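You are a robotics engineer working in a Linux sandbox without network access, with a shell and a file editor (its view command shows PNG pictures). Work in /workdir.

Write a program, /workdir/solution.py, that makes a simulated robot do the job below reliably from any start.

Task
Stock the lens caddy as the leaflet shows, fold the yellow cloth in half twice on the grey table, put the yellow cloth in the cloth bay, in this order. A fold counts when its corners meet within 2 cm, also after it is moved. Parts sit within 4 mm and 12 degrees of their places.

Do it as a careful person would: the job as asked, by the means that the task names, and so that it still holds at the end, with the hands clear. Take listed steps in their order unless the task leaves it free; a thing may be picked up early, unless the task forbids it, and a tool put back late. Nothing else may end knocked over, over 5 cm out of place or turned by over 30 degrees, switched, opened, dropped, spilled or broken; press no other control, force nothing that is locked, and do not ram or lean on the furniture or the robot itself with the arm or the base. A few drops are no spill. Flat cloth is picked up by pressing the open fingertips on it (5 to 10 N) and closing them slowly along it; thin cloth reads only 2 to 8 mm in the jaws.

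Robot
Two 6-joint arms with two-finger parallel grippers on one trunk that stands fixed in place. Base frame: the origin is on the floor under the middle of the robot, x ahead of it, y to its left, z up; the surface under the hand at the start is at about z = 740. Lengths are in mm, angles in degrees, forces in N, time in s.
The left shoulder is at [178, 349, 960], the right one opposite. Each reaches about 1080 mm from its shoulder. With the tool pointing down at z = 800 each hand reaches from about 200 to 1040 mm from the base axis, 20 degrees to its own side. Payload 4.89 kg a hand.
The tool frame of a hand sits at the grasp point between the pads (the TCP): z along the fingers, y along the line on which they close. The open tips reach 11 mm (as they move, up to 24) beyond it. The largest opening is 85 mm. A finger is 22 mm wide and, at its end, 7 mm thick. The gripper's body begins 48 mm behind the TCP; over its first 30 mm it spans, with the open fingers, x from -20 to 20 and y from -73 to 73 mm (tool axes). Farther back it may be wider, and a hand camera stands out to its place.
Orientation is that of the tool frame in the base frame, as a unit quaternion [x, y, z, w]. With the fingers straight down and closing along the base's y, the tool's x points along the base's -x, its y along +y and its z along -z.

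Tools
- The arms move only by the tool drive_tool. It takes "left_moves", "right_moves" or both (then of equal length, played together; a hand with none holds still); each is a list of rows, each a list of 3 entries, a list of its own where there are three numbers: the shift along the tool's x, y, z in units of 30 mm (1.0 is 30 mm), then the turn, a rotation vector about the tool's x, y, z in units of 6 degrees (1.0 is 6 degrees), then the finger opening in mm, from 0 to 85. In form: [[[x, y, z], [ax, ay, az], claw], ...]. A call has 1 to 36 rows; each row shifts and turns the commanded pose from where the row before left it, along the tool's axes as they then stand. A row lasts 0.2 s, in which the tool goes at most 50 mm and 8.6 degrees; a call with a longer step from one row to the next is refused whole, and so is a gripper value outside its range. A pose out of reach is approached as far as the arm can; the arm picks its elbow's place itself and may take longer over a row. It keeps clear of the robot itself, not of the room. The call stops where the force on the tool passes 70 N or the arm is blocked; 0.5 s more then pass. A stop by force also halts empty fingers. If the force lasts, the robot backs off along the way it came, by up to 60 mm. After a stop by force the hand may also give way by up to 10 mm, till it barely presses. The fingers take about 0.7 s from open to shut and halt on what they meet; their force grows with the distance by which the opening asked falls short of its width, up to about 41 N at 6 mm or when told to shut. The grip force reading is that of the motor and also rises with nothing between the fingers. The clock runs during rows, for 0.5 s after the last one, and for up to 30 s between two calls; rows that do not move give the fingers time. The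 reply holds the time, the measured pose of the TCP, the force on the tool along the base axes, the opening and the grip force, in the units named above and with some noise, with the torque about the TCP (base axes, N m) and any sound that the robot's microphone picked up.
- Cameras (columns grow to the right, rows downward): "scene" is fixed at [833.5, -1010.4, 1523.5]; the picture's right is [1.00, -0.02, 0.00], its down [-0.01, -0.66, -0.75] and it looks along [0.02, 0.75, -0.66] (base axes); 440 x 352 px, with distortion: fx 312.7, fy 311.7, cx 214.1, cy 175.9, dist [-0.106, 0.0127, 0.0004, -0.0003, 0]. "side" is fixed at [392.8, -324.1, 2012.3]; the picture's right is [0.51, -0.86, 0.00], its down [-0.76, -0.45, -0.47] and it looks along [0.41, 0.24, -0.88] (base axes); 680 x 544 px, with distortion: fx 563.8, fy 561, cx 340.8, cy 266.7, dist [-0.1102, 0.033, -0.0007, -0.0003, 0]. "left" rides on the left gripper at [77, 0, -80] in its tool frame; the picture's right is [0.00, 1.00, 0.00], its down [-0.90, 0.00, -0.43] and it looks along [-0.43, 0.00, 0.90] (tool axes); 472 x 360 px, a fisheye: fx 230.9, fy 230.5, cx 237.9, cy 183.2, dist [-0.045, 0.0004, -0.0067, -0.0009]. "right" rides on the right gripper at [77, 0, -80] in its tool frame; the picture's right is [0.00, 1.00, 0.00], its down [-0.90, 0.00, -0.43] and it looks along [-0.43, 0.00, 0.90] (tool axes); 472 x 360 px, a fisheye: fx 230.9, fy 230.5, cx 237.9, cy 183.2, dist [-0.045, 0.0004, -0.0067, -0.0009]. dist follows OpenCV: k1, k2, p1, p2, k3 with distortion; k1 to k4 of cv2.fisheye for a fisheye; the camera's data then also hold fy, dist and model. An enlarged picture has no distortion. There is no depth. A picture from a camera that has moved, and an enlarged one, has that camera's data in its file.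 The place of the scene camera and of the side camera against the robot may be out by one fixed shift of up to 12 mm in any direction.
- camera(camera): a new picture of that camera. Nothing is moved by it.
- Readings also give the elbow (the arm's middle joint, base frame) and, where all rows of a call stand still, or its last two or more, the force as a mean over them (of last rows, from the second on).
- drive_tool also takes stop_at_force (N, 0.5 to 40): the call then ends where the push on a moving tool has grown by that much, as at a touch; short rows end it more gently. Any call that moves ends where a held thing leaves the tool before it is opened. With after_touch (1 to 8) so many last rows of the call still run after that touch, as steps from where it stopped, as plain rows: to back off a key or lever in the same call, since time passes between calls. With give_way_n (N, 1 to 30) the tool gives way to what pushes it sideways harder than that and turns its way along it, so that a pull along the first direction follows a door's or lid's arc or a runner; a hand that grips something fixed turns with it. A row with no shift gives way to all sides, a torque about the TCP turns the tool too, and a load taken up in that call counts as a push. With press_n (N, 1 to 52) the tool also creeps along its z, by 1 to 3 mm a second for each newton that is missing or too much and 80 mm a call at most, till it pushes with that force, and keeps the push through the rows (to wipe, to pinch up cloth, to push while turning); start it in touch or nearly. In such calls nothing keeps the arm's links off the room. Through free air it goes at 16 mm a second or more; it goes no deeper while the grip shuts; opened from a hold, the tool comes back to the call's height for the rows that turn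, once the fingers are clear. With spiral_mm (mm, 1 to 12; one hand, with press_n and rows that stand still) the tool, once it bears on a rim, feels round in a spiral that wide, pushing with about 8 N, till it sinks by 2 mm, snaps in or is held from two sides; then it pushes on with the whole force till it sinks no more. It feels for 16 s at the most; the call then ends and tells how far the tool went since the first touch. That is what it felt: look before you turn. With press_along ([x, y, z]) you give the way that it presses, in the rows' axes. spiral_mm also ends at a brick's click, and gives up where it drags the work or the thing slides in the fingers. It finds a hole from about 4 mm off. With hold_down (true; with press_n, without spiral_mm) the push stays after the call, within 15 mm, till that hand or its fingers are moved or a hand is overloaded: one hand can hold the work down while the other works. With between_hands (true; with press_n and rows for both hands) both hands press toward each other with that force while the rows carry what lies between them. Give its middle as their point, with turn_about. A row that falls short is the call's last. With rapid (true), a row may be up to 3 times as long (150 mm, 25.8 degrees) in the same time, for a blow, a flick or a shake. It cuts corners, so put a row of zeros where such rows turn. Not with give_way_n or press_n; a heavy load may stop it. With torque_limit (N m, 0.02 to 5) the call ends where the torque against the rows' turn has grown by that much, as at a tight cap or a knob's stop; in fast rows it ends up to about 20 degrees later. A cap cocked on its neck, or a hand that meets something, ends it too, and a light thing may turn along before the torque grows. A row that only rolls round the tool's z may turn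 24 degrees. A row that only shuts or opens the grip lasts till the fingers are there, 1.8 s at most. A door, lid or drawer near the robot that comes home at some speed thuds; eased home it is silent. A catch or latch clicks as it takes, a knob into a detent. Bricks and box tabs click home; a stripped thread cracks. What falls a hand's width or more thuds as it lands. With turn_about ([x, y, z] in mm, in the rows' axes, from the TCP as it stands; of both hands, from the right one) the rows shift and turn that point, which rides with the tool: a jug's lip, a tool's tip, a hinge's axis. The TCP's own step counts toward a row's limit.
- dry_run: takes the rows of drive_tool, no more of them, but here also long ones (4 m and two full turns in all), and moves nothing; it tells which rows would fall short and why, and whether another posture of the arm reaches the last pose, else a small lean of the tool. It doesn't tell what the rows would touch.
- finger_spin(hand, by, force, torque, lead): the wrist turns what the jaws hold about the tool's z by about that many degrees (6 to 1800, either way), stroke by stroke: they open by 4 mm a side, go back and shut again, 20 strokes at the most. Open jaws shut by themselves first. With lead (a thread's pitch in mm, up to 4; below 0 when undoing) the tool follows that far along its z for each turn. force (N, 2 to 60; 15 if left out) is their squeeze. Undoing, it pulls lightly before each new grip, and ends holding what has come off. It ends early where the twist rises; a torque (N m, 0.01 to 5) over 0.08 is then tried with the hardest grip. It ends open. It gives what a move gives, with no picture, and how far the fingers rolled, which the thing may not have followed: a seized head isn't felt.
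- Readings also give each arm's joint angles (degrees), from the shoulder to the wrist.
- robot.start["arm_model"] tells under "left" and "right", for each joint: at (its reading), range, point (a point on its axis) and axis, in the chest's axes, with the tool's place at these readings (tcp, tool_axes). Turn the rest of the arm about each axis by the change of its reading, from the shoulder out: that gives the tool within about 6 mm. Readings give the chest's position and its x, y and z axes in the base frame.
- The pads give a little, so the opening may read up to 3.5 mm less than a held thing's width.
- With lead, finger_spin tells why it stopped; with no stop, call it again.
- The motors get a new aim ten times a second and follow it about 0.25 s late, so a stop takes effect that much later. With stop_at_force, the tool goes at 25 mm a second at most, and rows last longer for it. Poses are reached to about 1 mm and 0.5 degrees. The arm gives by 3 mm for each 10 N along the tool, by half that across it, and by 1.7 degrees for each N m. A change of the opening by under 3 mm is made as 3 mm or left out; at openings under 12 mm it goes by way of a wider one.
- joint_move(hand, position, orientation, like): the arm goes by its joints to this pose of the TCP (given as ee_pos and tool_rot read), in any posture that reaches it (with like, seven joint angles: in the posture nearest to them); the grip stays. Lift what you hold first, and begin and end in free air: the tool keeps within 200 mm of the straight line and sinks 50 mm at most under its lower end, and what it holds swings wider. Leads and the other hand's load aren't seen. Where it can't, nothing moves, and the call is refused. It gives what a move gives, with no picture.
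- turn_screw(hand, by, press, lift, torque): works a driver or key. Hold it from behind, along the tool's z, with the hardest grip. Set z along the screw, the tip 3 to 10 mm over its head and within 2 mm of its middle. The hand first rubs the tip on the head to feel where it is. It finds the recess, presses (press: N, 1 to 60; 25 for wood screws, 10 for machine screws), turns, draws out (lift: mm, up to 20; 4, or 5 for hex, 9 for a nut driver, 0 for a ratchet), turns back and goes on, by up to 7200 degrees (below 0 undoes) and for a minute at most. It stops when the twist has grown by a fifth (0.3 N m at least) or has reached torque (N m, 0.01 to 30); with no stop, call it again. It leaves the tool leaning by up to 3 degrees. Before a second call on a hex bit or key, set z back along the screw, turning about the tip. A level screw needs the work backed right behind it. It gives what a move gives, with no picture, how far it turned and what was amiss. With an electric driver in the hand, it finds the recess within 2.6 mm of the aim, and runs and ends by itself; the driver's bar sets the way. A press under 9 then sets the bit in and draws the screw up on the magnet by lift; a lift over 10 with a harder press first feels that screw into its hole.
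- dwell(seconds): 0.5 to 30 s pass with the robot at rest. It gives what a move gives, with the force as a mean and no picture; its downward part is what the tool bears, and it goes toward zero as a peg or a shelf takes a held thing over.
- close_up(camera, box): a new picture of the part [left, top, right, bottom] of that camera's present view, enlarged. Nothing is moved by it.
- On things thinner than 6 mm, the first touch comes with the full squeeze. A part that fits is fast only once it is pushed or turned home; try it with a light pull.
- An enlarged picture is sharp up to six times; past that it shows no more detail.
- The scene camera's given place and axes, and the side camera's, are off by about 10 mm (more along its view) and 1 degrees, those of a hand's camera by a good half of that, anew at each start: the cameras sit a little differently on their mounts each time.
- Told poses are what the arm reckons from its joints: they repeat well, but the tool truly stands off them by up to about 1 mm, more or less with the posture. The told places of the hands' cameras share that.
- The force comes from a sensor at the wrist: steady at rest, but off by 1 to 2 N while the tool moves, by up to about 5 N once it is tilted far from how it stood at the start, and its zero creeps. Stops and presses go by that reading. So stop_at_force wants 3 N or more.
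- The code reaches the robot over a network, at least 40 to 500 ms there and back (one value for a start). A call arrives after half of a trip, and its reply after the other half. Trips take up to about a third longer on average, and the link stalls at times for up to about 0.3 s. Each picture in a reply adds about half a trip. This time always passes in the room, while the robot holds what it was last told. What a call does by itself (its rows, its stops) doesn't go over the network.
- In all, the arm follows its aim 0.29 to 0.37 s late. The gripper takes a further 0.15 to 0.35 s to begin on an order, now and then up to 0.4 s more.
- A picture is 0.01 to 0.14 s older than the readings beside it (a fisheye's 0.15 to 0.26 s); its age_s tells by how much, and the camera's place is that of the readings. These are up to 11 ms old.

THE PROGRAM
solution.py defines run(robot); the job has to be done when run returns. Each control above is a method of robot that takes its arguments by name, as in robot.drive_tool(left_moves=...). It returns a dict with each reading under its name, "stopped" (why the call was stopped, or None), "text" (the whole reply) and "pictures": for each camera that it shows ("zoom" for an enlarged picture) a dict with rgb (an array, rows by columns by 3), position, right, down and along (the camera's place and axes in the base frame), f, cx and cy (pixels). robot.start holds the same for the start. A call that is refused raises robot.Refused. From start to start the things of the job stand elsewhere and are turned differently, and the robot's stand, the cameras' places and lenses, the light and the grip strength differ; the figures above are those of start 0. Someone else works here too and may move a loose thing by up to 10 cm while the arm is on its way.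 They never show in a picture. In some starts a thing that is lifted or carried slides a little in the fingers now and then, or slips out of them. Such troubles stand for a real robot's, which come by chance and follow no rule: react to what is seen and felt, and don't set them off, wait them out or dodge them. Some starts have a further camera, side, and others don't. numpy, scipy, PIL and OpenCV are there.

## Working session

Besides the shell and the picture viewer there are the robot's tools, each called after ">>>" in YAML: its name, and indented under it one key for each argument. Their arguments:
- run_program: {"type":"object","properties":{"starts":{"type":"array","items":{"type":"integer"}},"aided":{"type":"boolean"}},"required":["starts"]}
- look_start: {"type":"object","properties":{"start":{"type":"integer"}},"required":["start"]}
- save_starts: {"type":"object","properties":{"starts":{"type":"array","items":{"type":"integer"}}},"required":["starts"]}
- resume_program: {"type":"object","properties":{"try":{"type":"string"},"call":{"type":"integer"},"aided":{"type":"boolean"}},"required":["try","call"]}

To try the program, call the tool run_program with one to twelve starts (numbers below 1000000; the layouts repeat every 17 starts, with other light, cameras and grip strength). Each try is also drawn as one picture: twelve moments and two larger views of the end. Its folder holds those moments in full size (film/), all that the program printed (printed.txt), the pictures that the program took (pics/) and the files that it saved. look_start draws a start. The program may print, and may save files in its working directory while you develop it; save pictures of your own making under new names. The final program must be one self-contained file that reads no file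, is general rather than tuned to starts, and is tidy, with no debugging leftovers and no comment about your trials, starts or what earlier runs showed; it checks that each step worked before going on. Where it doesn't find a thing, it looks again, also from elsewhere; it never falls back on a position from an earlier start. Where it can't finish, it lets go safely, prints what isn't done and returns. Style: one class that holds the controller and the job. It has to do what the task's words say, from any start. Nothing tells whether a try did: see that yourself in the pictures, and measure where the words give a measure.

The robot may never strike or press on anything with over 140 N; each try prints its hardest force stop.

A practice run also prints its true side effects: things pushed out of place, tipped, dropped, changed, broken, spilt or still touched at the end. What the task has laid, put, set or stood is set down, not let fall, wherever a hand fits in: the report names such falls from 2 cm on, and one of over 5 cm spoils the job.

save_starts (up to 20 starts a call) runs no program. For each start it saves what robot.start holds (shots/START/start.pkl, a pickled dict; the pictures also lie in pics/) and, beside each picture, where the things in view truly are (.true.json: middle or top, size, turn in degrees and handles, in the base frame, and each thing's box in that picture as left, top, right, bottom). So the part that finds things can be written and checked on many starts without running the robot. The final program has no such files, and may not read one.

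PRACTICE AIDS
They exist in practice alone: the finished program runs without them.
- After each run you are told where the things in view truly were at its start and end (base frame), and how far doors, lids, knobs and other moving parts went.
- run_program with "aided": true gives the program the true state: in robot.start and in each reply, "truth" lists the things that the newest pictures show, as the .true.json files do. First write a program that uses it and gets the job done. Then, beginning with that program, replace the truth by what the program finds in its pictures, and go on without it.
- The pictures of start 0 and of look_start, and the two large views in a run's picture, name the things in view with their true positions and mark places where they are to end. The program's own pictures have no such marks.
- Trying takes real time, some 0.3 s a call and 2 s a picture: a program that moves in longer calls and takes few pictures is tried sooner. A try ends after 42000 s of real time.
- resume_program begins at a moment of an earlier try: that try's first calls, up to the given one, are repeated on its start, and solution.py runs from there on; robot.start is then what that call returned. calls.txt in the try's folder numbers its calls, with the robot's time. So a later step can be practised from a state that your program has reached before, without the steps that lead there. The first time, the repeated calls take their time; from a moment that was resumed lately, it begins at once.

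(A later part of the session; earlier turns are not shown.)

```bash
cd /workdir && ls && wc -l src/*.py cx.py ex.py
```

```text
__pycache__
b.sh
base.py
build.sh
cal0.py
cal1.py
cal2.py
cx.py
devlib.py
ed.py
ex.py
ex_stock.py
lg.sh
lib.py
mont.py
mounts005.pkl
pics
runs
shots
show.sh
solution.py
src
start0
t1.py
t10.py
t11.py
t12.py
t2.py
t3.py
t4.py
t5.py
t6.py
t7.py
t8.py
t9.py
  100 src/00_head.py
   24 src/05_init.py
  122 src/10_motion.py
   44 src/15_room.py
  241 src/20_camera.py
   30 src/25_table.py
   93 src/30_caddy.py
   63 src/40_shapes.py
  197 src/45_spot.py
  305 src/50_stock.py
   59 src/55_arms.py
   48 src/dev.py
   97 cx.py
   33 ex.py
 1456 total
```

```bash
cd /workdir && cat src/00_head.py src/05_init.py src/10_motion.py src/15_room.py
```

```text
"""Stock the lens caddy, fold the yellow cloth twice and lay it in the cloth bay.

Lengths are in mm and angles in degrees. A hand's pose is the array
[x, y, z, yaw, pitch, roll] in the base frame: at zero angles the fingers point
down, close along y and have the camera behind them; pitch leans the fingers
ahead and roll leans them to the left. A body is a pair (origin, rotation).
"""
from itertools import product

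import cv2
import numpy as np
from scipy import ndimage
from scipy.optimize import least_squares
from scipy.spatial.transform import Rotation

HANDS = ("left", "right")
WORKER = "left"
SIDE = {"left": 1.0, "right": -1.0}
UP = np.array([0.0, 0.0, 1.0])
AROUND = np.vstack([np.eye(3), -np.eye(3)])
FINGERS_DOWN = Rotation.from_quat([0, 1, 0, 0])
TABLE_Z = 740.0
TRAVEL_Z = 930.0
# A carried part's foot passes this high over the table: above the tallest part in its hole.
CARRY = 114.0
# Above this height the window's frame stands out over the table's back edge.
WINDOW_Z, WINDOW_FRAME = 1170.0, 40.0

# The hand's camera: its place and a line of sight that passes the fingers (tool frame).
CAMERA_PLACE = np.array([77.0, 0.0, -80.0])
SIGHT = np.array([-0.17, 0.0, 0.985])
# Yaw, distance, lean and side step of the views that tell how a camera sits on its mount.
CALIBRATION_VIEWS = ((0, 310, 0, 130), (0, 310, 0, -130), (-60, 300, -20, 0), (-125, 220, 0, 0),
                     (0, 215, 0, 0), (0, 330, 25, 0), (70, 300, -15, 0), (125, 220, 0, 0))

# The arm: tool to wrist, the wrist's two offsets, and the span of the two long links.
WRIST_BACK, WRIST_ASIDE, WRIST_AHEAD, ARM_SPAN = 242.0, 134.0, 100.0, 817.0

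# Balls (x, y, z in the tool frame, and radius) that fill a nearly shut hand and its camera.
HAND_BALLS = np.array([(0, y, z, radius) for z, aside, radius in ((8, 12, 16), (-20, 22, 22), (-55, 42, 26))
                       for y in (-aside, aside)]
                      + [(0, 0, -100, 46), (0, 0, -145, 46), (50, 0, -92, 26), (80, 0, -87, 32)], float)
ARM_GAP = 25.0

# The caddy, in its own frame: x across it, y towards the cloth bay, z up from the table.
CADDY_HALF = np.array([91.0, 158.0])
CADDY_TOP, CADDY_FLOOR, FOAM_TOP = 27.5, 4.0, 22.0
FOAM_MIDDLE = np.array([0.0, -86.0, FOAM_TOP])
BAY_MIDDLE = np.array([0.0, 69.0, CADDY_FLOOR])
BAY_HALF = np.array([87.0, 85.0])

# The parts in the leaflet's order. hole: x, y and radius in the caddy's frame.
# profile: (height, radius, colour from there on) up the outline of the round part.
# hold: height of the fingertips over the part's foot, and the width that they meet.
PARTS = {
    "spare lens": dict(
        hole=(-55.0, -54.0, 27.0), hold=(26.0, 52.0), mark=("dusky", 32.0),
        profile=[(0, 25, "black"), (2, 26, "black"), (40.5, 26, "black"), (42, 24.5, "brown"),
                 (42, 21, "black"), (38, 21, "any")]),
    "air blower": dict(
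        hole=(10.0, -54.0, 21.0), hold=(29.5, 39.0), mark=("orange", 32.0),
        profile=[(0, 17.5, "orange"), (6, 19.5, "orange"), (41.5, 19.5, "orange"), (55, 15.5, "orange"),
                 (63.5, 6.2, "black"), (98, 2, "black")]),
    "wipes tin": dict(
        hole=(64.0, -54.0, 16.0), hold=(34.0, 31.0), mark=("speck", 40.0),
        profile=[(0, 15, "steel"), (23.5, 15, "white"), (44, 15, "steel"), (44, 15.5, "steel"),
                 (54, 15.5, "steel"), (56, 14.8, "steel")]),
    "lens fluid bottle": dict(
        hole=(-64.0, -124.0, 17.0), hold=(30.0, 32.0), mark=("green", 34.0),
        profile=[(0, 16, "white"), (20.5, 16, "green"), (47, 16, "white"), (51.5, 16, "white"),
                 (58.5, 7.5, "green"), (72, 7.5, "green"), (80, 3.5, "green")]),
    "swab tube": dict(
        hole=(-15.0, -124.0, 13.0), hold=(50.0, 26.0), mark=("red", 72.0),
        profile=[(0, 12, "white"), (63.5, 12, "red"), (63.5, 13, "red"), (75, 13, "red"), (76, 12, "red")]),
    "lens brush": dict(
        hole=(27.0, -124.0, 10.0), hold=(28.0, 18.0), mark=("yellow", 22.0),
        profile=[(0, 9, "yellow"), (44, 9, "yellow"), (45, 7.5, "steel"), (57, 7.5, "brown"),
                 (68, 9.5, "brown"), (76, 7.5, "brown")]),
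    "inspection torch": dict(
        hole=(68.0, -124.0, 12.0), hold=(44.0, 17.0), mark=("purple", 37.0),
        profile=[(0, 11, "purple"), (17.5, 11, "purple"), (26, 8.5, "purple"), (71, 8.5, "purple"),
                 (74, 7, "purple")]),
}
# How far the jaws shut past a part's width to hold it, and open past it to let it go.
SQUEEZE, RELEASE = 5.5, 8.0

# Hue range, least saturation and least brightness (the table's is 1) of each colour.
COLOURS = {
    "red": (-15, 12, 0.4, 0.3), "orange": (13, 33, 0.55, 0.35), "yellow": (36, 68, 0.36, 0.2),
    "green": (120, 165, 0.29, 0.25), "blue": (200, 236, 0.4, 0.15), "violet": (242, 268, 0.22, 0.05),
    "purple": (272, 320, 0.3, 0.15),
}


class Job:
    """The controller of both arms and the job that they do."""

    class Unfinished(Exception):
        """A step could not be done."""

    def __init__(self, robot):
        self.robot = robot
        self.now = robot.start
        chest = np.array(self.now["chest position"], float)
        self.shoulder = {hand: chest + self.now["arm_model"][hand]["point"][0] for hand in HANDS}
        self.opening = {hand: 85.0 for hand in HANDS}
        self.mount = {hand: np.zeros(6) for hand in HANDS}
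        self.skews = {hand: [] for hand in HANDS}
        self.grey = {hand: np.full(3, 150.0) for hand in HANDS}
        self.lens = {}
        for hand in HANDS:
            pose, picture = self.pose(hand), self.now["pictures"][hand]
            back = self.attitude(pose).inv()
            self.lens[hand] = {**picture, **{key: back.apply(picture[key]) for key in ("right", "down", "along")},
                               "position": CAMERA_PLACE}
        self.table = None
        self.caddy = None
        self.parts = {}
        self.stocked = set()
        self.held = None
        self.in_hand = None
        self.heap = np.zeros((0, 3))
        self.clutter = np.zeros((0, 4))

    # ------------------------------------------------------------------ motion

    @staticmethod
    def attitude(pose):
        """The tool's rotation at a pose."""
        return Rotation.from_euler("ZYX", [pose[3], -pose[4], pose[5]], degrees=True) * FINGERS_DOWN

    @staticmethod
    def turn(angle):
        return Rotation.from_euler("z", angle, degrees=True)

    @staticmethod
    def heading(way):
        return np.degrees(np.arctan2(way[1], way[0]))

    @staticmethod
    def unit(way):
        return way / np.maximum(np.linalg.norm(way, axis=-1, keepdims=True), 1e-9)

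    @staticmethod
    def wrap(angle, around=0.0):
        return (angle - around + 180.0) % 360.0 - 180.0 + around

    def bearing(self, hand, wrist):
        """The heading of the arm's plane when its wrist is at that point."""
        out = wrist[:2] - self.shoulder[hand][:2]
        aside = np.arcsin(min(1.0, WRIST_ASIDE / np.linalg.norm(out)))
        return self.heading(out) + SIDE[hand] * np.degrees(aside)

    def pose(self, hand):
        """The measured pose of a hand."""
        return self.pose_of(hand, self.now[hand + "_ee_pos"], Rotation.from_quat(self.now[hand + "_tool_rot"]))

    def pose_of(self, hand, place, rotation):
        yaw, pitch, roll = (rotation * FINGERS_DOWN.inv()).as_euler("ZYX", degrees=True)
        return np.r_[place, self.wrap(yaw, self.bearing(hand, np.asarray(place, float))), -pitch, roll]

    def spare_reach(self, hand, pose):
        """How much farther the arm could stretch at this pose; below zero it can't take it."""
        along = self.attitude(pose).apply(UP)
        wrist = pose[:3] - WRIST_BACK * along
        bearing = self.bearing(hand, wrist)
        if abs(pose[3] - bearing) > 155:
            return -100.0
        aside = self.turn(bearing).apply([0.0, 1.0, 0.0])
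        link = wrist - WRIST_AHEAD * self.unit(np.cross(along, aside)) - self.shoulder[hand]
        span = np.linalg.norm(link - (link @ aside) * aside)
        return min(ARM_SPAN - 10 - span, span - 220)

    def drive(self, rows, **options):
        """Plays rows for one or both hands; returns why they were stopped, or None."""
        for first in range(0, len(next(iter(rows.values()))), 36):
            moves = {hand + "_moves": rows[hand][first:first + 36] for hand in rows}
            self.now = self.robot.drive_tool(**moves, **options)
            if self.now["stopped"]:
                self.note("stop", self.now["stopped"][:110])
                return self.now["stopped"]
        return None

    def still(self, hand, count):
        return [[[0, 0, 0], [0, 0, 0], float(self.opening[hand])]] * count

    def move(self, ways, step=45.0, rest=0, **options):
        """Takes the hands together through their lists of poses, by step mm a row at most."""
        at = {hand: self.pose(hand) for hand in ways}
        rows = {hand: [] for hand in ways}
        for goals in zip(*ways.values()):
            legs = [np.asarray(goal, float) - at[hand] for hand, goal in zip(ways, goals)]
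            count = max(1, *(int(np.ceil(max(np.linalg.norm(leg[:3]) / step, np.abs(leg[3:]).sum() / 8)))
                             for leg in legs))
            for hand, leg in zip(ways, legs):
                for _ in range(count):
                    back = self.attitude(at[hand]).inv()
                    at[hand] = at[hand] + leg / count
                    swing = (back * self.attitude(at[hand])).as_rotvec(degrees=True)
                    rows[hand].append([(back.apply(leg[:3] / count) / 30).tolist(),
                                       (swing / 6).tolist(), float(self.opening[hand])])
        return self.drive({hand: rows[hand] + self.still(hand, rest) for hand in ways}, **options)

    def go(self, hand, *poses, **options):
        return self.move({hand: poses}, **options)

    def settle(self, hand, pose):
        """Takes up what a move has left between the hand and its goal."""
        for _ in range(3):
            miss = np.abs(self.pose(hand) - pose)
            if miss[:3].max() < 0.3 and miss[3:].max() < 0.3:
                break
            self.go(hand, pose, step=10.0)

    def travel(self, hand, pose, height=TRAVEL_Z, **options):
        """Goes up, across above everything on the table, and down to the pose."""
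        here = self.pose(hand)
        start, end = here.copy(), np.array(pose, float)
        start[2], end[2] = max(start[2], height), max(end[2], height)
        way = [start, end]
        for back in range(0, 200, 20):
            way = [start, end] if back == 0 else [start - [back, 0, 0, 0, 0, 0], end - [back, 0, 0, 0, 0, 0]]
            if all(self.fits(hand, passed, -8) for passed in np.linspace(*way, 12)):
                break
        if back:
            way = [self.raised(here, min(70, start[2] - here[2])), *way]
        stopped = self.go(hand, *way, pose, **options)
        if stopped:
            self.go(hand, self.raised(self.pose(hand), 60))
        return stopped

    @staticmethod
    def raised(pose, by):
        return pose + np.array([0, 0, by, 0, 0, 0.0])

    def jaws(self, openings, rows=2):
        self.opening.update(openings)
        self.drive({hand: self.still(hand, rows) for hand in openings})

    def width(self, hand):
        return self.now[hand + "_gripper_width"]

    def park(self, hand):
        """Draws a hand back to its own side, out of the other's way and view."""
        self.travel(hand, np.array([430.0, SIDE[hand] * 480, 1080.0, 0, 0, 0]))

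    # ------------------------------------------------------ room round the hand

    @staticmethod
    def tip_length(opening):
        """How far the fingertips reach beyond the tool point at this opening."""
        return np.interp(opening, [0, 20, 35, 50, 65, 85], [24.3, 23.8, 22.7, 20.7, 17.5, 11.0])

    def hand_boxes(self, opening):
        """Fingers (eight boxes), palm, body and camera as low and high corners in the tool frame."""
        tip, pad = self.tip_length(opening), opening / 2
        finger = [((-11, pad, tip - 18), (11, pad + 8, tip)),
                  ((-13, pad, tip - 36), (13, pad + 15, tip - 18)),
                  ((-18, pad, tip - 50), (18, pad + 24, tip - 36)),
                  ((-20, max(pad - 10, 0), -78), (20, max(pad + 31, 62), tip - 50))]
        mirrored = [((a[0], -b[1], a[2]), (b[0], -a[1], b[2])) for a, b in finger]
        body = [((-20, -40, -78), (20, 40, -48)), ((-42, -50, -200), (42, 50, -78)),
                ((42, -25, -112), (102, 25, -62))]
        return np.array(finger + mirrored + body, float)

    def corners(self, pose, opening):
        """The corners of the hand's boxes in the base frame."""
        boxes = self.hand_boxes(opening)
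        picks = np.indices((2, 2, 2)).reshape(3, -1).T
        return pose[:3] + self.attitude(pose).apply(boxes[:, picks, [0, 1, 2]].reshape(-1, 3))

    def fits(self, hand, pose, margin=0.0, opening=None):
        """Whether the arm can take the pose and stay this far off the wall behind the table."""
        if self.spare_reach(hand, pose) < min(margin, 0):
            return False
        if self.table is None:
            return True
        wrist = pose[:3] - WRIST_BACK * self.attitude(pose).apply(UP)
        points = np.vstack([self.corners(pose, opening or self.opening[hand]), wrist + [70, 0, 60]])
        frame = np.where(points[:, 2] > WINDOW_Z, WINDOW_FRAME, 0.0)
        return (points[:, 0] + frame).max() < self.table[1][0] - margin

    def gap(self, pose, opening, points):
        """The least distance from the hand to any of these points."""
        local = self.attitude(pose).inv().apply(points - pose[:3])
        local = local[np.linalg.norm(local, axis=1) < 230][:, None]
        boxes = self.hand_boxes(opening)
        outside = np.maximum(np.maximum(boxes[:, 0] - local, local - boxes[:, 1]), 0)
        return np.linalg.norm(outside, axis=-1).min(initial=100.0)
```

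```bash
cd /workdir && cat src/20_camera.py src/55_arms.py src/dev.py
```

```text
    # ----------------------------------------------------------------- cameras

    @staticmethod
    def project(picture, points):
        """The pixels at which a picture shows these points."""
        seen = (np.asarray(points, float) - picture["eye"]) @ picture["axes"]
        if picture.get("model") == "fisheye":
            aside = np.maximum(np.hypot(seen[..., 0], seen[..., 1]), 1e-9)
            angle = np.minimum(np.arctan2(aside, seen[..., 2]), 1.4)
            scale = angle * np.polyval(np.r_[picture["dist"][::-1], 1.0], angle ** 2) / aside
        else:
            scale = 1 / np.maximum(seen[..., 2], 1e-3)
        focal = np.array([picture["f"], picture.get("fy", picture["f"])])
        return seen[..., :2] * scale[..., None] * focal + [picture["cx"], picture["cy"]]

    @staticmethod
    def sample(image, pixels, outside=0.0):
        """The image's values at these pixels."""
        flat = np.clip(pixels.reshape(-1, 2), -9, 9999).astype(np.float32)
        grid = np.resize(flat, (len(flat) // 1000 + 1, 1000, 2))
        values = cv2.remap(np.asarray(image, np.float32), grid, None, cv2.INTER_LINEAR,
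                           borderValue=(outside,) * 4)
        return values.reshape(-1, *image.shape[2:])[:len(flat)].reshape(*pixels.shape[:-1], *image.shape[2:])

    @staticmethod
    def mounted(picture, mount):
        """The picture with its camera put right by the mount's shift and turn."""
        u, _, v = np.linalg.svd(np.array([picture["right"], picture["down"], picture["along"]]).T)
        axes = u @ v
        return dict(picture, eye=picture["position"] + axes @ mount[:3],
                    axes=axes @ Rotation.from_rotvec(mount[3:], degrees=True).as_matrix())

    def camera_at(self, hand, pose):
        """The hand's camera, without a picture, as it stands at a pose."""
        rotation = self.attitude(pose)
        told = {key: rotation.apply(self.lens[hand][key]) for key in ("position", "right", "down", "along")}
        told["position"] += pose[:3]
        return self.mounted({**self.lens[hand], **told}, self.mount[hand])

    def look(self, hand, points=None):
        """A new picture from a hand's camera, enlarged to the points if any are given."""
        pose = self.pose(hand)
        box = None
        if points is not None:
            pixels = self.project(self.camera_at(hand, pose), points).reshape(-1, 2)
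            low = np.maximum(pixels.min(0) - 3, 0)
            high = np.minimum(pixels.max(0) + 3, self.lens[hand]["rgb"].shape[1::-1])
            if 20 < (high - low).min() and (high - low).max() < 300:
                box = [int(edge) for edge in np.r_[low, high]]
        if box:
            picture = self.robot.close_up(camera=hand, box=box)["pictures"]["zoom"]
        else:
            picture = self.robot.camera(camera=hand)["pictures"][hand]
        return self.develop(hand, picture, pose, self.width(hand))

    def develop(self, hand, picture, pose, opening):
        """Adds to a picture its true camera, what the fingers hide, and colours set by the table's grey."""
        self.skews[hand].append(picture["position"] - pose[:3] - self.attitude(pose).apply(CAMERA_PLACE))
        position = picture["position"] - np.median(self.skews[hand], 0)
        picture = self.mounted(dict(picture, hand=hand, position=position, opening=opening), self.mount[hand])
        rgb = picture["rgb"].astype(np.float32)
        hidden = np.zeros(rgb.shape[:2], np.uint8)
        if picture.get("model") == "fisheye":
            rows, columns = np.indices(hidden.shape)
            hidden[np.hypot(columns - picture["cx"], rows - picture["cy"]) > 0.99 * picture["f"]] = 1
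        margin = 1.5 if self.mount[hand].any() else 6.0
        boxes = self.hand_boxes(opening)[:9]
        boxes[3, 0, 1], boxes[7, 1, 1] = max(boxes[3, 0, 1], 10), min(boxes[7, 1, 1], -10)
        boxes[8, 1, 2] = -55
        for low, high in boxes:
            corners = np.stack(np.meshgrid(*np.linspace(low - margin, high + margin, 4).T), -1).reshape(-1, 3)
            pixels = self.project(picture, pose[:3] + self.attitude(pose).apply(corners))
            cv2.fillConvexPoly(hidden, cv2.convexHull(np.clip(pixels, -3000, 3000).astype(np.int32)), 1)
        picture["open"] = 1.0 - hidden
        shown = rgb[hidden == 0]
        grey = shown[(np.ptp(shown, axis=1) < 0.2 * shown.max(1)) & (shown @ [1, -1.84, 1] > 0) & (shown.max(1) < 250)]
        if len(grey) > 500:
            grey = grey[grey.sum(1) > 0.6 * np.percentile(grey.sum(1), 90)]
            self.grey[hand] = np.maximum(np.median(grey, 0), 30)
        picture["tone"] = cv2.GaussianBlur(rgb, (0, 0), 0.7) / self.grey[hand].astype(np.float32)
        picture["hsv"] = cv2.cvtColor(picture["tone"], cv2.COLOR_RGB2HSV)
        return picture

    def coloured(self, picture, colour):
        """Which pixels show this colour; a speck is a small patch of greys that stands out."""
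        hue, saturation, value = np.moveaxis(picture["hsv"], -1, 0)
        if colour in COLOURS:
            first, last, pale, dark = COLOURS[colour]
            return ((hue - first) % 360 < last - first) & (saturation > pale) & (value > dark)
        if colour == "black":
            return value < 0.47
        if colour == "dusky":
            return (value < 0.34) | self.coloured(picture, "violet")
        if colour == "brown":
            return (value < 0.85) & (saturation < 0.55)
        if colour in ("white", "steel"):
            return (saturation < 0.25) & (value > (0.55 if colour == "white" else 0.25))
        if colour == "speck":
            spread = ndimage.maximum_filter(value, 11) - ndimage.minimum_filter(value, 11)
            return (spread > 0.16) & (ndimage.maximum_filter(saturation, 7) < 0.25)
        return value > -1

    @staticmethod
    def plane(low, high, pitch, z):
        """A level grid of points, indexed by x and then by y."""
        x, y = np.meshgrid(np.arange(low[0], high[0], pitch), np.arange(low[1], high[1], pitch), indexing="ij")
        return np.stack([x, y, np.full(x.shape, float(z))], -1)

    def share(self, pictures, images, grid):
        """The mean of an image per picture over the pictures that show each grid point, and their count."""
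        total, count = np.zeros(grid.shape[:-1]), np.zeros(grid.shape[:-1])
        for picture, image in zip(pictures, images):
            pixels = self.project(picture, grid)
            shown = self.sample(picture["open"], pixels) > 0.99
            total += shown * self.sample(image, pixels)
            count += shown
        return total / np.maximum(count, 1), count

    def viewpoint(self, hand, point, distance, yaw, lean=0.0):
        """The pose at which the camera sees the point from that far, clear of the fingers, or None.

        With no lean the fingers point straight down. The hand leans out as far as reach and wall demand.
        """
        point = np.asarray(point, float)
        yaw = self.wrap(yaw, self.bearing(hand, point))
        out = self.turn(-yaw).apply(self.unit((point - self.shoulder[hand]) * [1, 1, 0]))
        for more in range(0, 55, 5):
            pose = np.array([0, 0, 0, yaw, lean + more * out[0], more * out[1]], float)
            pose[:3] = point - self.attitude(pose).apply(distance * SIGHT + CAMERA_PLACE)
            if self.fits(hand, pose, 10) and self.corners(pose, 85.0)[:, 2].min() > TABLE_Z + 115:
                return pose
        return None

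    # ---------------------------------------------------- fitting known shapes

    def drawn(self, picture, body, points, tangents):
        """Pixels and pixel normals of a body's edge points, and the pixels per mm at each."""
        places = body[0] + body[1].apply(points)
        pixels = self.project(picture, places)
        along = self.unit(self.project(picture, places + 0.5 * body[1].apply(tangents)) - pixels)
        normals = np.stack([along[:, 1], -along[:, 0]], -1)
        across = self.unit(np.cross(body[1].apply(tangents), places - picture["eye"]))
        scale = np.abs(np.sum((self.project(picture, places + across) - pixels) * normals, -1))
        return pixels, normals, np.maximum(scale, 0.1)

    def edge_strength(self, picture, pixels, normals, blur):
        """How clearly, from 0 to 1, the picture has an edge across each normal."""
        key = ("tensor", round(blur, 1))
        if key not in picture:
            smooth = cv2.GaussianBlur(np.log(picture["tone"] + 0.12), (0, 0), max(0.6, 0.6 * blur))
            dy, dx = np.gradient(smooth, axis=(0, 1))
            tensor = np.stack([(dx * dx).sum(-1), (dx * dy).sum(-1), (dy * dy).sum(-1)], -1)
            picture[key] = cv2.GaussianBlur(tensor, (0, 0), max(0.5, 0.5 * blur)) * (1.5 + blur) ** 2
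        xx, xy, yy = np.moveaxis(self.sample(picture[key], pixels), -1, 0)
        across = xx * normals[..., 0] ** 2 + 2 * xy * normals[..., 0] * normals[..., 1] + yy * normals[..., 1] ** 2
        step = np.sqrt(np.maximum(across, 0)) - np.sqrt(np.maximum(xx + yy - across, 0))
        return np.maximum(step, 0) / (np.abs(step) + 0.12)

    def sweep(self, picture, shape, body, shifts, pitch):
        """How well the shape fits the picture at each of these shifts from the body's place."""
        points, tangents, patches = shape(picture, body)
        _, normals, scale = self.drawn(picture, body, points, tangents)
        pixels = self.project(picture, body[0] + shifts[:, None] + body[1].apply(points))
        shown = self.sample(picture["open"], pixels) > 0.99
        strength = self.edge_strength(picture, pixels, normals, 0.5 * pitch * np.median(scale))
        score = np.where(shown, strength, 0.15).mean(1)
        right = []
        for colour, places in patches.items():
            pixels = self.project(picture, body[0] + shifts[:, None] + body[1].apply(places))
            shown = self.sample(picture["open"], pixels) > 0.99
            right.append(np.where(shown, self.sample(self.coloured(picture, colour), pixels), 0.5).mean(1))
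        return score * np.mean(right, 0) ** 2 if right else score

    def search(self, picture, shape, body, span, pitch):
        """The best fit of the shape within span of the body's place, and its score."""
        shifts = self.plane((-span, -span), (span + 0.1, span + 0.1), pitch, 0).reshape(-1, 3)
        scores = self.sweep(picture, shape, body, shifts, pitch)
        return (body[0] + shifts[scores.argmax()], body[1]), scores.max()

    def match(self, picture, shape, body, reach):
        """Pairs the shape's edge points with the nearest clear edges within reach mm of them."""
        points, tangents, _ = shape(picture, body)
        pixels, normals, scale = self.drawn(picture, body, points, tangents)
        offsets = np.linspace(-1, 1, 41) * (reach * scale[:, None] + 1.5)
        line = pixels[:, None] + offsets[..., None] * normals[:, None]
        aside = normals[:, None, ::-1] * [1, -1]
        strip = sum(self.sample(picture["tone"], line + k * aside) for k in (-1.5, 0, 1.5)) / 3
        slope = np.linalg.norm(ndimage.gaussian_filter1d(strip, 1.5, axis=1, order=1), axis=-1)
        slope /= (strip.mean((1, 2))[:, None] + 0.12) * np.diff(offsets)[:, :1]
        peak = (slope > np.roll(slope, 1, 1)) & (slope >= np.roll(slope, -1, 1))
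        peak[:, [0, -1]] = False
        best = (slope * peak * np.exp(-np.linspace(-1.3, 1.3, 41) ** 2)).argmax(1)
        index = np.arange(len(points))
        shown = self.sample(picture["open"], line).min(1) > 0.99
        found = shown & peak[index, best] & (slope[index, best] > 0.03)
        return dict(picture=picture, points=points[found], pixels=line[index, best][found],
                    normals=normals[found] / scale[found, None], shown=shown.sum())

    def solve(self, matches, body, slack, axes=Rotation.identity()):
        """Moves the body, by about slack along and about the axes, onto its matched edges.

        With twelve slacks the camera's mount is fitted too. Returns the body and how
        much of its visible outline lies on edges.
        """
        slack = np.asarray(slack, float)
        free = slack > 0
        hand = matches[0]["picture"]["hand"]

        def unpack(values):
            change = np.zeros(len(slack))
            change[free] = values * slack[free]
            swing = Rotation.from_rotvec(axes.apply(change[3:6]), degrees=True)
            return (body[0] + axes.apply(change[:3]), swing * body[1]), change[6:]

        def misses(values):
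            moved, mount = unpack(values)
            out = []
            for pair in matches:
                picture = self.mounted(pair["picture"], mount) if len(mount) else pair["picture"]
                pixels = self.project(picture, moved[0] + moved[1].apply(pair["points"]).reshape(-1, 3))
                out.append(np.sum((pixels - pair["pixels"]) * pair["normals"], -1))
            return np.concatenate(out + [0.3 * values])

        if sum(len(pair["points"]) for pair in matches) < 12:
            return body, 0.0
        rough = least_squares(misses, np.zeros(free.sum()), loss="soft_l1", f_scale=0.3)
        fine = least_squares(misses, rough.x, loss="cauchy", f_scale=0.3)
        moved, mount = unpack(fine.x)
        if len(mount):
            self.mount[hand] = mount
        pixel = np.concatenate([np.linalg.norm(pair["normals"], axis=-1) for pair in matches])
        close = np.sum(np.abs(fine.fun[:-free.sum()]) < np.maximum(0.7, pixel))
        return moved, close / sum(pair["shown"] for pair in matches)

    def align(self, picture, shape, body, slack, reaches=(2.5, 1.2), axes=Rotation.identity()):
        """Fits the shape to the picture's edges from close by."""
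        quality = 0.0
        for reach in reaches:
            body, quality = self.solve([self.match(picture, shape, body, reach)], body, slack, axes)
        return body, quality

    # -------------------------------------------------------- both arms at once

    def limbs(self, hand, pose):
        """Balls, as x, y, z and radius, that fill a hand, its wrist and its forearm at a pose."""
        rotation = self.attitude(pose)
        along = rotation.apply(UP)
        wrist = pose[:3] - WRIST_BACK * along
        aside = self.turn(self.bearing(hand, wrist)).apply([0.0, 1.0, 0.0])
        link = wrist - WRIST_AHEAD * self.unit(np.cross(along, aside))
        forearm = link + SIDE[hand] * WRIST_ASIDE * aside
        back = self.shoulder[hand] - forearm
        rise = self.unit(np.cross(aside, back)) * np.sqrt(max(0.0, ARM_SPAN ** 2 - back @ back))
        balls = [np.c_[pose[:3] + rotation.apply(HAND_BALLS[:, :3]), HAND_BALLS[:, 3]]]
        for start, end, radius in ((wrist + 60 * along, wrist - 15 * along, 58), (link, forearm, 58),
                                   (forearm, forearm + (back + rise) / 2, 52)):
            balls.append(np.c_[np.linspace(start, end, 7), np.full(7, radius)])
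        return np.vstack(balls)

    @staticmethod
    def apart(some, others):
        """The least distance between two sets of balls."""
        distances = np.linalg.norm(some[:, None, :3] - others[:, :3], axis=-1)
        return (distances - some[:, None, 3] - others[:, 3]).min(initial=1000.0)

    def tips_at(self, place, yaw, pitch=0.0, roll=0.0):
        """The pose that has the shut fingers' tips at a place."""
        pose = np.array([0, 0, 0, yaw, pitch, roll], float)
        pose[:3] = place - self.attitude(pose).apply(self.tip_length(0) * UP)
        return pose

    def tips(self, hand):
        pose = self.pose(hand)
        return pose[:3] + self.attitude(pose).apply(self.tip_length(0) * UP)

    def easiest(self, options):
        """Picks for each hand one of its options, given as a cost and a list of poses.

        Returns the cheapest cost and choice with which the arms clear the room and each other, or None.
        """
        allowed = {hand: [] for hand in options}
        for hand in options:
            for cost, way, *more in sorted(options[hand], key=lambda option: option[0]):
                if len(allowed[hand]) < (40 if len(options) > 1 else 1) and all(self.fits(hand, pose, 5, 35.0) for pose in way):
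                    balls = [self.limbs(hand, pose) for pose in way]
                    if all(self.apart(some, self.clutter) > 4 for some in balls):
                        allowed[hand].append((cost, balls, way, *more))
        for choice in sorted(product(*allowed.values()), key=lambda choice: sum(option[0] for option in choice)):
            if len(choice) < 2 or all(self.apart(*pair) > ARM_GAP for pair in zip(choice[0][1], choice[1][1])):
                return sum(option[0] for option in choice), {hand: option[2:] for hand, option in zip(options, choice)}
        return None

    def leaning(self, ways, yaws):
        """Poses, leaning as little as they may, that take each hand's fingertips along its way; or None."""
        options = {hand: [(np.hypot(pitch, roll), [self.tips_at(place, yaws[hand], pitch, roll) for place in way])
                          for pitch, roll in product(range(-45, 46, 9), repeat=2) if np.hypot(pitch, roll) < 50]
                   for hand, way in ways.items()}
        found = self.easiest(options)
        return found and {hand: choice[0] for hand, choice in found[1].items()}

    # DEV ONLY
    logf = None
    count = 0
    def note(self, *a, picture=None, shape=None, body=None, image=None, marks=None):
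        import time
        if Job.logf is None:
            Job.logf = open("log.txt", "w"); Job.t0 = time.time()
        def f(x):
            if isinstance(x, (float, np.floating)): return "%.2f" % x
            if isinstance(x, np.ndarray): return str(np.round(x.astype(float), 1).tolist()).replace(" ", "")
            return str(x)
        tag = ""
        if picture is not None or image is not None:
            Job.count += 1; tag = "n%03d" % Job.count
            im = image if image is not None else picture["rgb"].copy()
            im = np.ascontiguousarray(im)
            if shape is not None and body is not None:
                pts, _, _ = shape(picture, body)
                for u in self.project(picture, body[0] + body[1].apply(pts)):
                    if np.abs(u).max() < 5000: cv2.circle(im, (int(u[0] * 16), int(u[1] * 16)), 10, (255, 0, 255), -1, cv2.LINE_AA, 4)
            if marks is not None:
                for u in self.project(picture, np.asarray(marks, float).reshape(-1, 3)):
                    if np.abs(u).max() < 5000: cv2.circle(im, (int(u[0]), int(u[1])), 3, (255, 0, 0), 1)
            cv2.imwrite(tag + "_" + str(a[0]).replace(" ", "_")[:20] + ".jpg", im[..., ::-1], [1, 92])
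        print("%5.0f %6.1f c%d" % (time.time() - Job.t0, self.now["time_s"], getattr(self.robot, "calls", 0)), tag, *map(f, a), file=Job.logf, flush=True)
    def keep(self, name, data):
        import pickle
        def slim(x):
            if isinstance(x, dict): return {k: slim(v) for k, v in x.items() if k not in ("tone", "hsv", "open") and not isinstance(k, tuple)}
            if isinstance(x, (list, tuple)): return [slim(v) for v in x]
            return x
        Job.count += 1
        pickle.dump(slim(data), open("k%03d_%s.pkl" % (Job.count, name), "wb"))
    def truth(self, name):
        return getattr(self.robot, "seen", {}).get(name)


class Counted:
    def __init__(s, r):
        s.r, s.calls, s.start, s.Refused, s.seen = r, 0, r.start, r.Refused, {}
        s.take(r.start)
    def take(s, out):
        for t in out.get("truth") or []: s.seen[t["name"]] = t
    def __getattr__(s, k):
        def call(**kw):
            s.calls += 1; out = getattr(s.r, k)(**kw); s.take(out); return out
        return call
```

```bash
cd /workdir && cat cx.py ex.py b.sh build.sh lg.sh show.sh
```

```text
class X(Job):
    def cl(s, tag=''):
        c = s.truth('yellow cloth'); q = np.array(c['own_corners'])
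        s.note('CL', tag, q.astype(int).tolist(), c['top_z'], c['lies_open'], 'sides', np.linalg.norm(q - np.roll(q, 1, 0), axis=1).round())
        return q
    def st(s, tag=''):
        s.note('ST', tag, *[x for h in HANDS for x in (h[0], s.pose(h), np.array(s.now[h + '_force']), s.width(h))])
    def shot(s, tag, centre, size=420, cam='scene'):
        c = s.robot.start['pictures'].get(cam)
        if c is None: return
        c = s.mounted(c, np.zeros(6)); u = s.project(c, np.array(centre, float)); k = size / 2 * c['f'] / np.linalg.norm(centre - c['eye'])
        H, W = c['rgb'].shape[:2]
        r = s.robot.close_up(camera=cam, box=[int(max(0, u[0] - k)), int(max(0, u[1] - k)), int(min(W, u[0] + k)), int(min(H, u[1] + k))])
        s.note(tag + '_' + cam, image=r['pictures']['zoom']['rgb'])
    def shots(s, tag, centre, size=420):
        for cam in ('scene', 'side'): s.shot(tag, np.array(centre, float), size, cam)
    def top(s, tag, centre, h='right', d=330):
        s.opening[h] = 85.
        s.travel(h, s.viewpoint(h, [centre[0], centre[1], TABLE_Z], d, 0, 0), rest=2)
        p = s.look(h, np.array([centre[0], centre[1], TABLE_Z]) + 170 * AROUND * [1, 1, 0]); s.note(tag, picture=p, marks=s.cl(tag)); s.keep(tag, dict(p=p, t=s.truth('yellow cloth'))); return p
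    def yaw_for(s, h, xy, yaw):
        b = s.bearing(h, np.r_[xy[:2], 0]); return (yaw - b + 90) % 180 - 90 + b
    def pinch(s, spots, g=35, f=7, dg=5):
        """spots: hand -> pose (z ignored)"""
        for h, p in spots.items():
            s.opening[h] = g
            s.travel(h, np.r_[p[:2], 810, p[3:]], 880)
        s.move({h: [np.r_[p[:2], 769, p[3:]]] for h, p in spots.items()}, step=15)
        s.drive({h: s.still(h, 3) for h in spots}, press_n=f); s.st('pressed')
        rows = [[[0, 0, 0], [0, 0, 0], float(x)] for x in list(np.arange(g - dg, 0, -dg)) + [0, 0, 0]]
        for h in spots: s.opening[h] = 0.
        s.drive({h: rows for h in spots}, press_n=f); s.st('shut')
    def at(s, xy, z, yaw, pitch=0, roll=0): return np.array([xy[0], xy[1], z, yaw, pitch, roll], float)
    def lean(s, h, p):
        """lean the hand outward about its tips until it fits"""
        p = np.array(p, float); tip = p[:3] + s.attitude(p).apply(22 * UP)
        out = s.turn(-p[3]).apply(s.unit((p[:3] - s.shoulder[h]) * [1, 1, 0]))
        for more in range(0, 50, 5):
            q = p + [0, 0, 0, 0, more * out[0], more * out[1]]; q[:3] = tip - s.attitude(q).apply(22 * UP)
            if s.fits(h, q, 5): return q
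        raise s.Unfinished('reach %s %s' % (h, p))
    def mv(s, ways, **k):
        ways = {h: [s.lean(h, p) for p in w] for h, w in ways.items()}
        r = s.move(ways, **k)
        for h, w in ways.items():
            if np.linalg.norm(s.pose(h)[:3] - w[-1][:3]) > 12 and not r:
                s.note('SHORT', h, s.pose(h), w[-1], s.now['text'][:300]); raise s.Unfinished('short')
        return r
    def both(s, C, x, w, z, yl=-90, yr=90, **k):
        return s.mv({'left': [s.at(C + [x, w, 0], z, yl)], 'right': [s.at(C + [x, -w, 0], z, yr)]}, **k)
    def setup(s, hands=('right',)):
        tb = s.truth('grey table'); tc = np.array(tb.get('top', tb.get('centre')))[:2]
        s.table = np.array([tc - [242, 585], tc + [242, 585]]); cd = s.truth('lens caddy')
        s.caddy = np.r_[cd['centre'][:2], TABLE_Z], s.turn(cd['yaw'])
        for h in hands:
            s.park('left' if h == 'right' else 'right'); s.note('cal', s.calibrate(h))
        s.F, s.Y = tc[0] - 242, tc[1] - 110
    def see(s, tag, centre, h='right', d=360, yaw=0, half=190):
        """cloth outline on the table"""
        centre = np.array([centre[0], centre[1], TABLE_Z]); s.opening[h] = 85.
        s.travel(h, s.viewpoint(h, centre, d, yaw, 0), 880, rest=2)
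        p = s.look(h, centre + half * AROUND * [1, 1, 0]); s.keep(tag, dict(p=p, t=s.truth('yellow cloth')))
        g = s.plane(centre - 260, centre + 260, 1.0, TABLE_Z + 2)
        m = s.sample(s.coloured(p, 'yellow'), s.project(p, g)) > .5
        m = ndimage.binary_closing(m, iterations=2)
        lab, n = ndimage.label(m); m = ndimage.binary_fill_holes(lab == 1 + np.argmax(ndimage.sum(m, lab, range(1, n + 1))))
        c = max(cv2.findContours(m.astype(np.uint8), cv2.RETR_EXTERNAL, cv2.CHAIN_APPROX_NONE)[0], key=len)[:, 0, ::-1] + g[0, 0, :2]
        s.note(tag, 'area', m.sum() / 62500, picture=p, marks=s.cl(tag))
        return c
    def inside(s, c, pts):
        cc = c.astype(np.float32); return np.array([cv2.pointPolygonTest(cc, (float(x), float(y)), True) for x, y in pts])
    def corner_pinch(s, c, score, g=35):
        """pinch spot at the outline's best point; returns point, inward direction"""
        i = np.argmax(score(c)); a, b = [c[(i + k * np.argmax(np.linalg.norm(np.roll(c, -i, 0)[::k] - c[i], axis=1) > 40)) % len(c)] for k in (1, -1)]
        d = s.unit(s.unit(a - c[i]) + s.unit(b - c[i])); n = np.array([-d[1], d[0]])
        for k in range(20, 70, 2):
            p = c[i] + k * d
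            if s.inside(c, [p + n * (g / 2 + 3), p - n * (g / 2 + 3)]).min() > 3: break
        s.note('corner', c[i], d, k, 'angle', np.degrees(np.arccos(s.unit(a - c[i]) @ s.unit(b - c[i]))))
        return p, d
    def stretch(s, x, z, w0, w1, yl, yr, f=2.5):
        C = np.array([0, s.Y, 0.])
        s.both(C, x, w0, z, yl, yr, step=25, rest=3); f0 = s.now['right_force'][1] - s.now['left_force'][1]
        for w in np.arange(w0 + 6, w1, 6):
            s.both(C, x, w, z, yl, yr, step=20, rest=2)
            if s.now['right_force'][1] - s.now['left_force'][1] - f0 > f: break
        s.st('stretched %d' % w); return w - 3
    def release(s, hands, g=35., up=110):
        s.jaws({h: g for h in hands}, 3)
        s.move({h: [s.raised(s.pose(h), 25), s.raised(s.pose(h), up)] for h in hands}, step=25)
def run(robot):
    s = X(Counted(robot))
    try: main(s)
    except Job.Unfinished as e: s.note('UNFINISHED', e)
    except Exception as e:
        import traceback; s.note('CRASH', traceback.format_exc())

def main(s):
    s.setup(); F, Y = s.F, s.Y; C = np.array([0, Y, 0.])
    c = s.see('heap', s.truth('yellow cloth')['centre'])
    p, d = s.corner_pinch(c, lambda c: c[:, 1])
    s.pinch({'right': s.at(p, 0, s.heading(-d))})
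    s.go('right', s.at(p, 850, s.heading(-d)), step=20)
    s.mv({'right': [s.at([F + 150, Y + 160], 1090, 90)]}, step=40, rest=3); s.cl('hang')
    s.mv({'right': [s.at([F + 150, Y + 150], 1050, 90), s.at([F + 150, Y - 170], 790, 90)]}, step=30, rest=2); q = s.cl('laid')
    k = q[:, 1].argmax(); d = s.unit(s.pose('right')[:2] - q[k][:2]); p = q[k][:2] + 28 * d
    s.pinch({'left': s.lean('left', s.at(p, 765, s.heading(d)))})
    w = s.stretch(F + 200, 1010, 80, 170, -90, 90); s.cl('stretched')
    s.both(C, F + 290, w, 1020, step=30, rest=2); s.shots('two', [F + 290, Y, 900])
    s.both(C, F - 20, w, 785, step=30, rest=2); s.cl('dragged')
    s.release(['right'])
    c = s.see('apex', [F + 150, Y - 30], yaw=60)
    p, d = s.corner_pinch(c, lambda c: c[:, 0])
    s.pinch({'right': s.at(p, 0, s.heading(-d))}); s.cl('apex held')
    s.move({h: [s.raised(s.pose(h), 80)] for h in HANDS}, step=25)
    w = s.stretch(F + 50, 1010, 85, 170, -135, -45); s.cl('stretched'); s.shots('edge', [F + 50, Y, 900])
    s.both(C, F - 70, w, 1010, -135, -45, step=30)
    s.both(C, F - 70, w, 850, -135, -45, step=30, rest=2); s.cl('low')
    s.both(C, F + 60, w, 810, -135, -45, step=30)
    s.both(C, F + 250, w, 780, -135, -45, step=30, rest=2); s.cl('flat'); s.st()
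    s.release(HANDS); s.park('left')
    c = s.see('flat', [F + 145, Y]); q = s.cl('CHECKPOINT')
    q = q[np.argsort(q[:, 1])]; r, l = q[:2].mean(0)[:2], q[2:].mean(0)[:2]; d = s.unit(l - r)
    s.pinch({'left': s.lean('left', s.at(l - 18 * d, 765, s.heading(-d))), 'right': s.at(r + 18 * d, 765, s.heading(d))})
    s.move({h: [s.raised(s.pose(h), 160)] for h in HANDS}, step=25); s.cl('tent'); s.st()
    w = s.stretch(F + 220, 920, 98, 125, -90, 90); s.cl('tent'); s.shots('tent', [F + 220, Y, 850])
    s.both(C, F + 60, w, 775, step=20, rest=2); s.cl('fold1')
    s.release(HANDS); s.park('left')
    c = s.see('fold1', [F + 125, Y]); s.shots('fold1', [F + 125, Y, 750], 350)
#!/bin/bash
cd /workdir; cat cx.py ${1:-ex.py} > /tmp/m.py; ./build.sh /tmp/m.py
#!/bin/bash
# dev build: ./build.sh main.py
cd /workdir; cat src/[0-9]*.py src/dev.py > lib.py; cat lib.py $1 > solution.py; python3 -m py_compile solution.py && date
#!/bin/bash
# lg.sh run pattern [width]
for d in /workdir/runs/$1_start*; do echo "== ${d##*/}"; grep -E "$2" $d/log.txt | cut -c14-${3:-150} | sed 's/  */ /g'; done
#!/bin/bash
# show.sh run_start [grep -v pattern]
cut -c7-${3:-200} /workdir/runs/$1/log.txt | sed 's/, /,/g; s/\.0\([],]\)/\1/g; s/  */ /g' | grep -vE "${2:-^$}|_scene$|_side$"
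```

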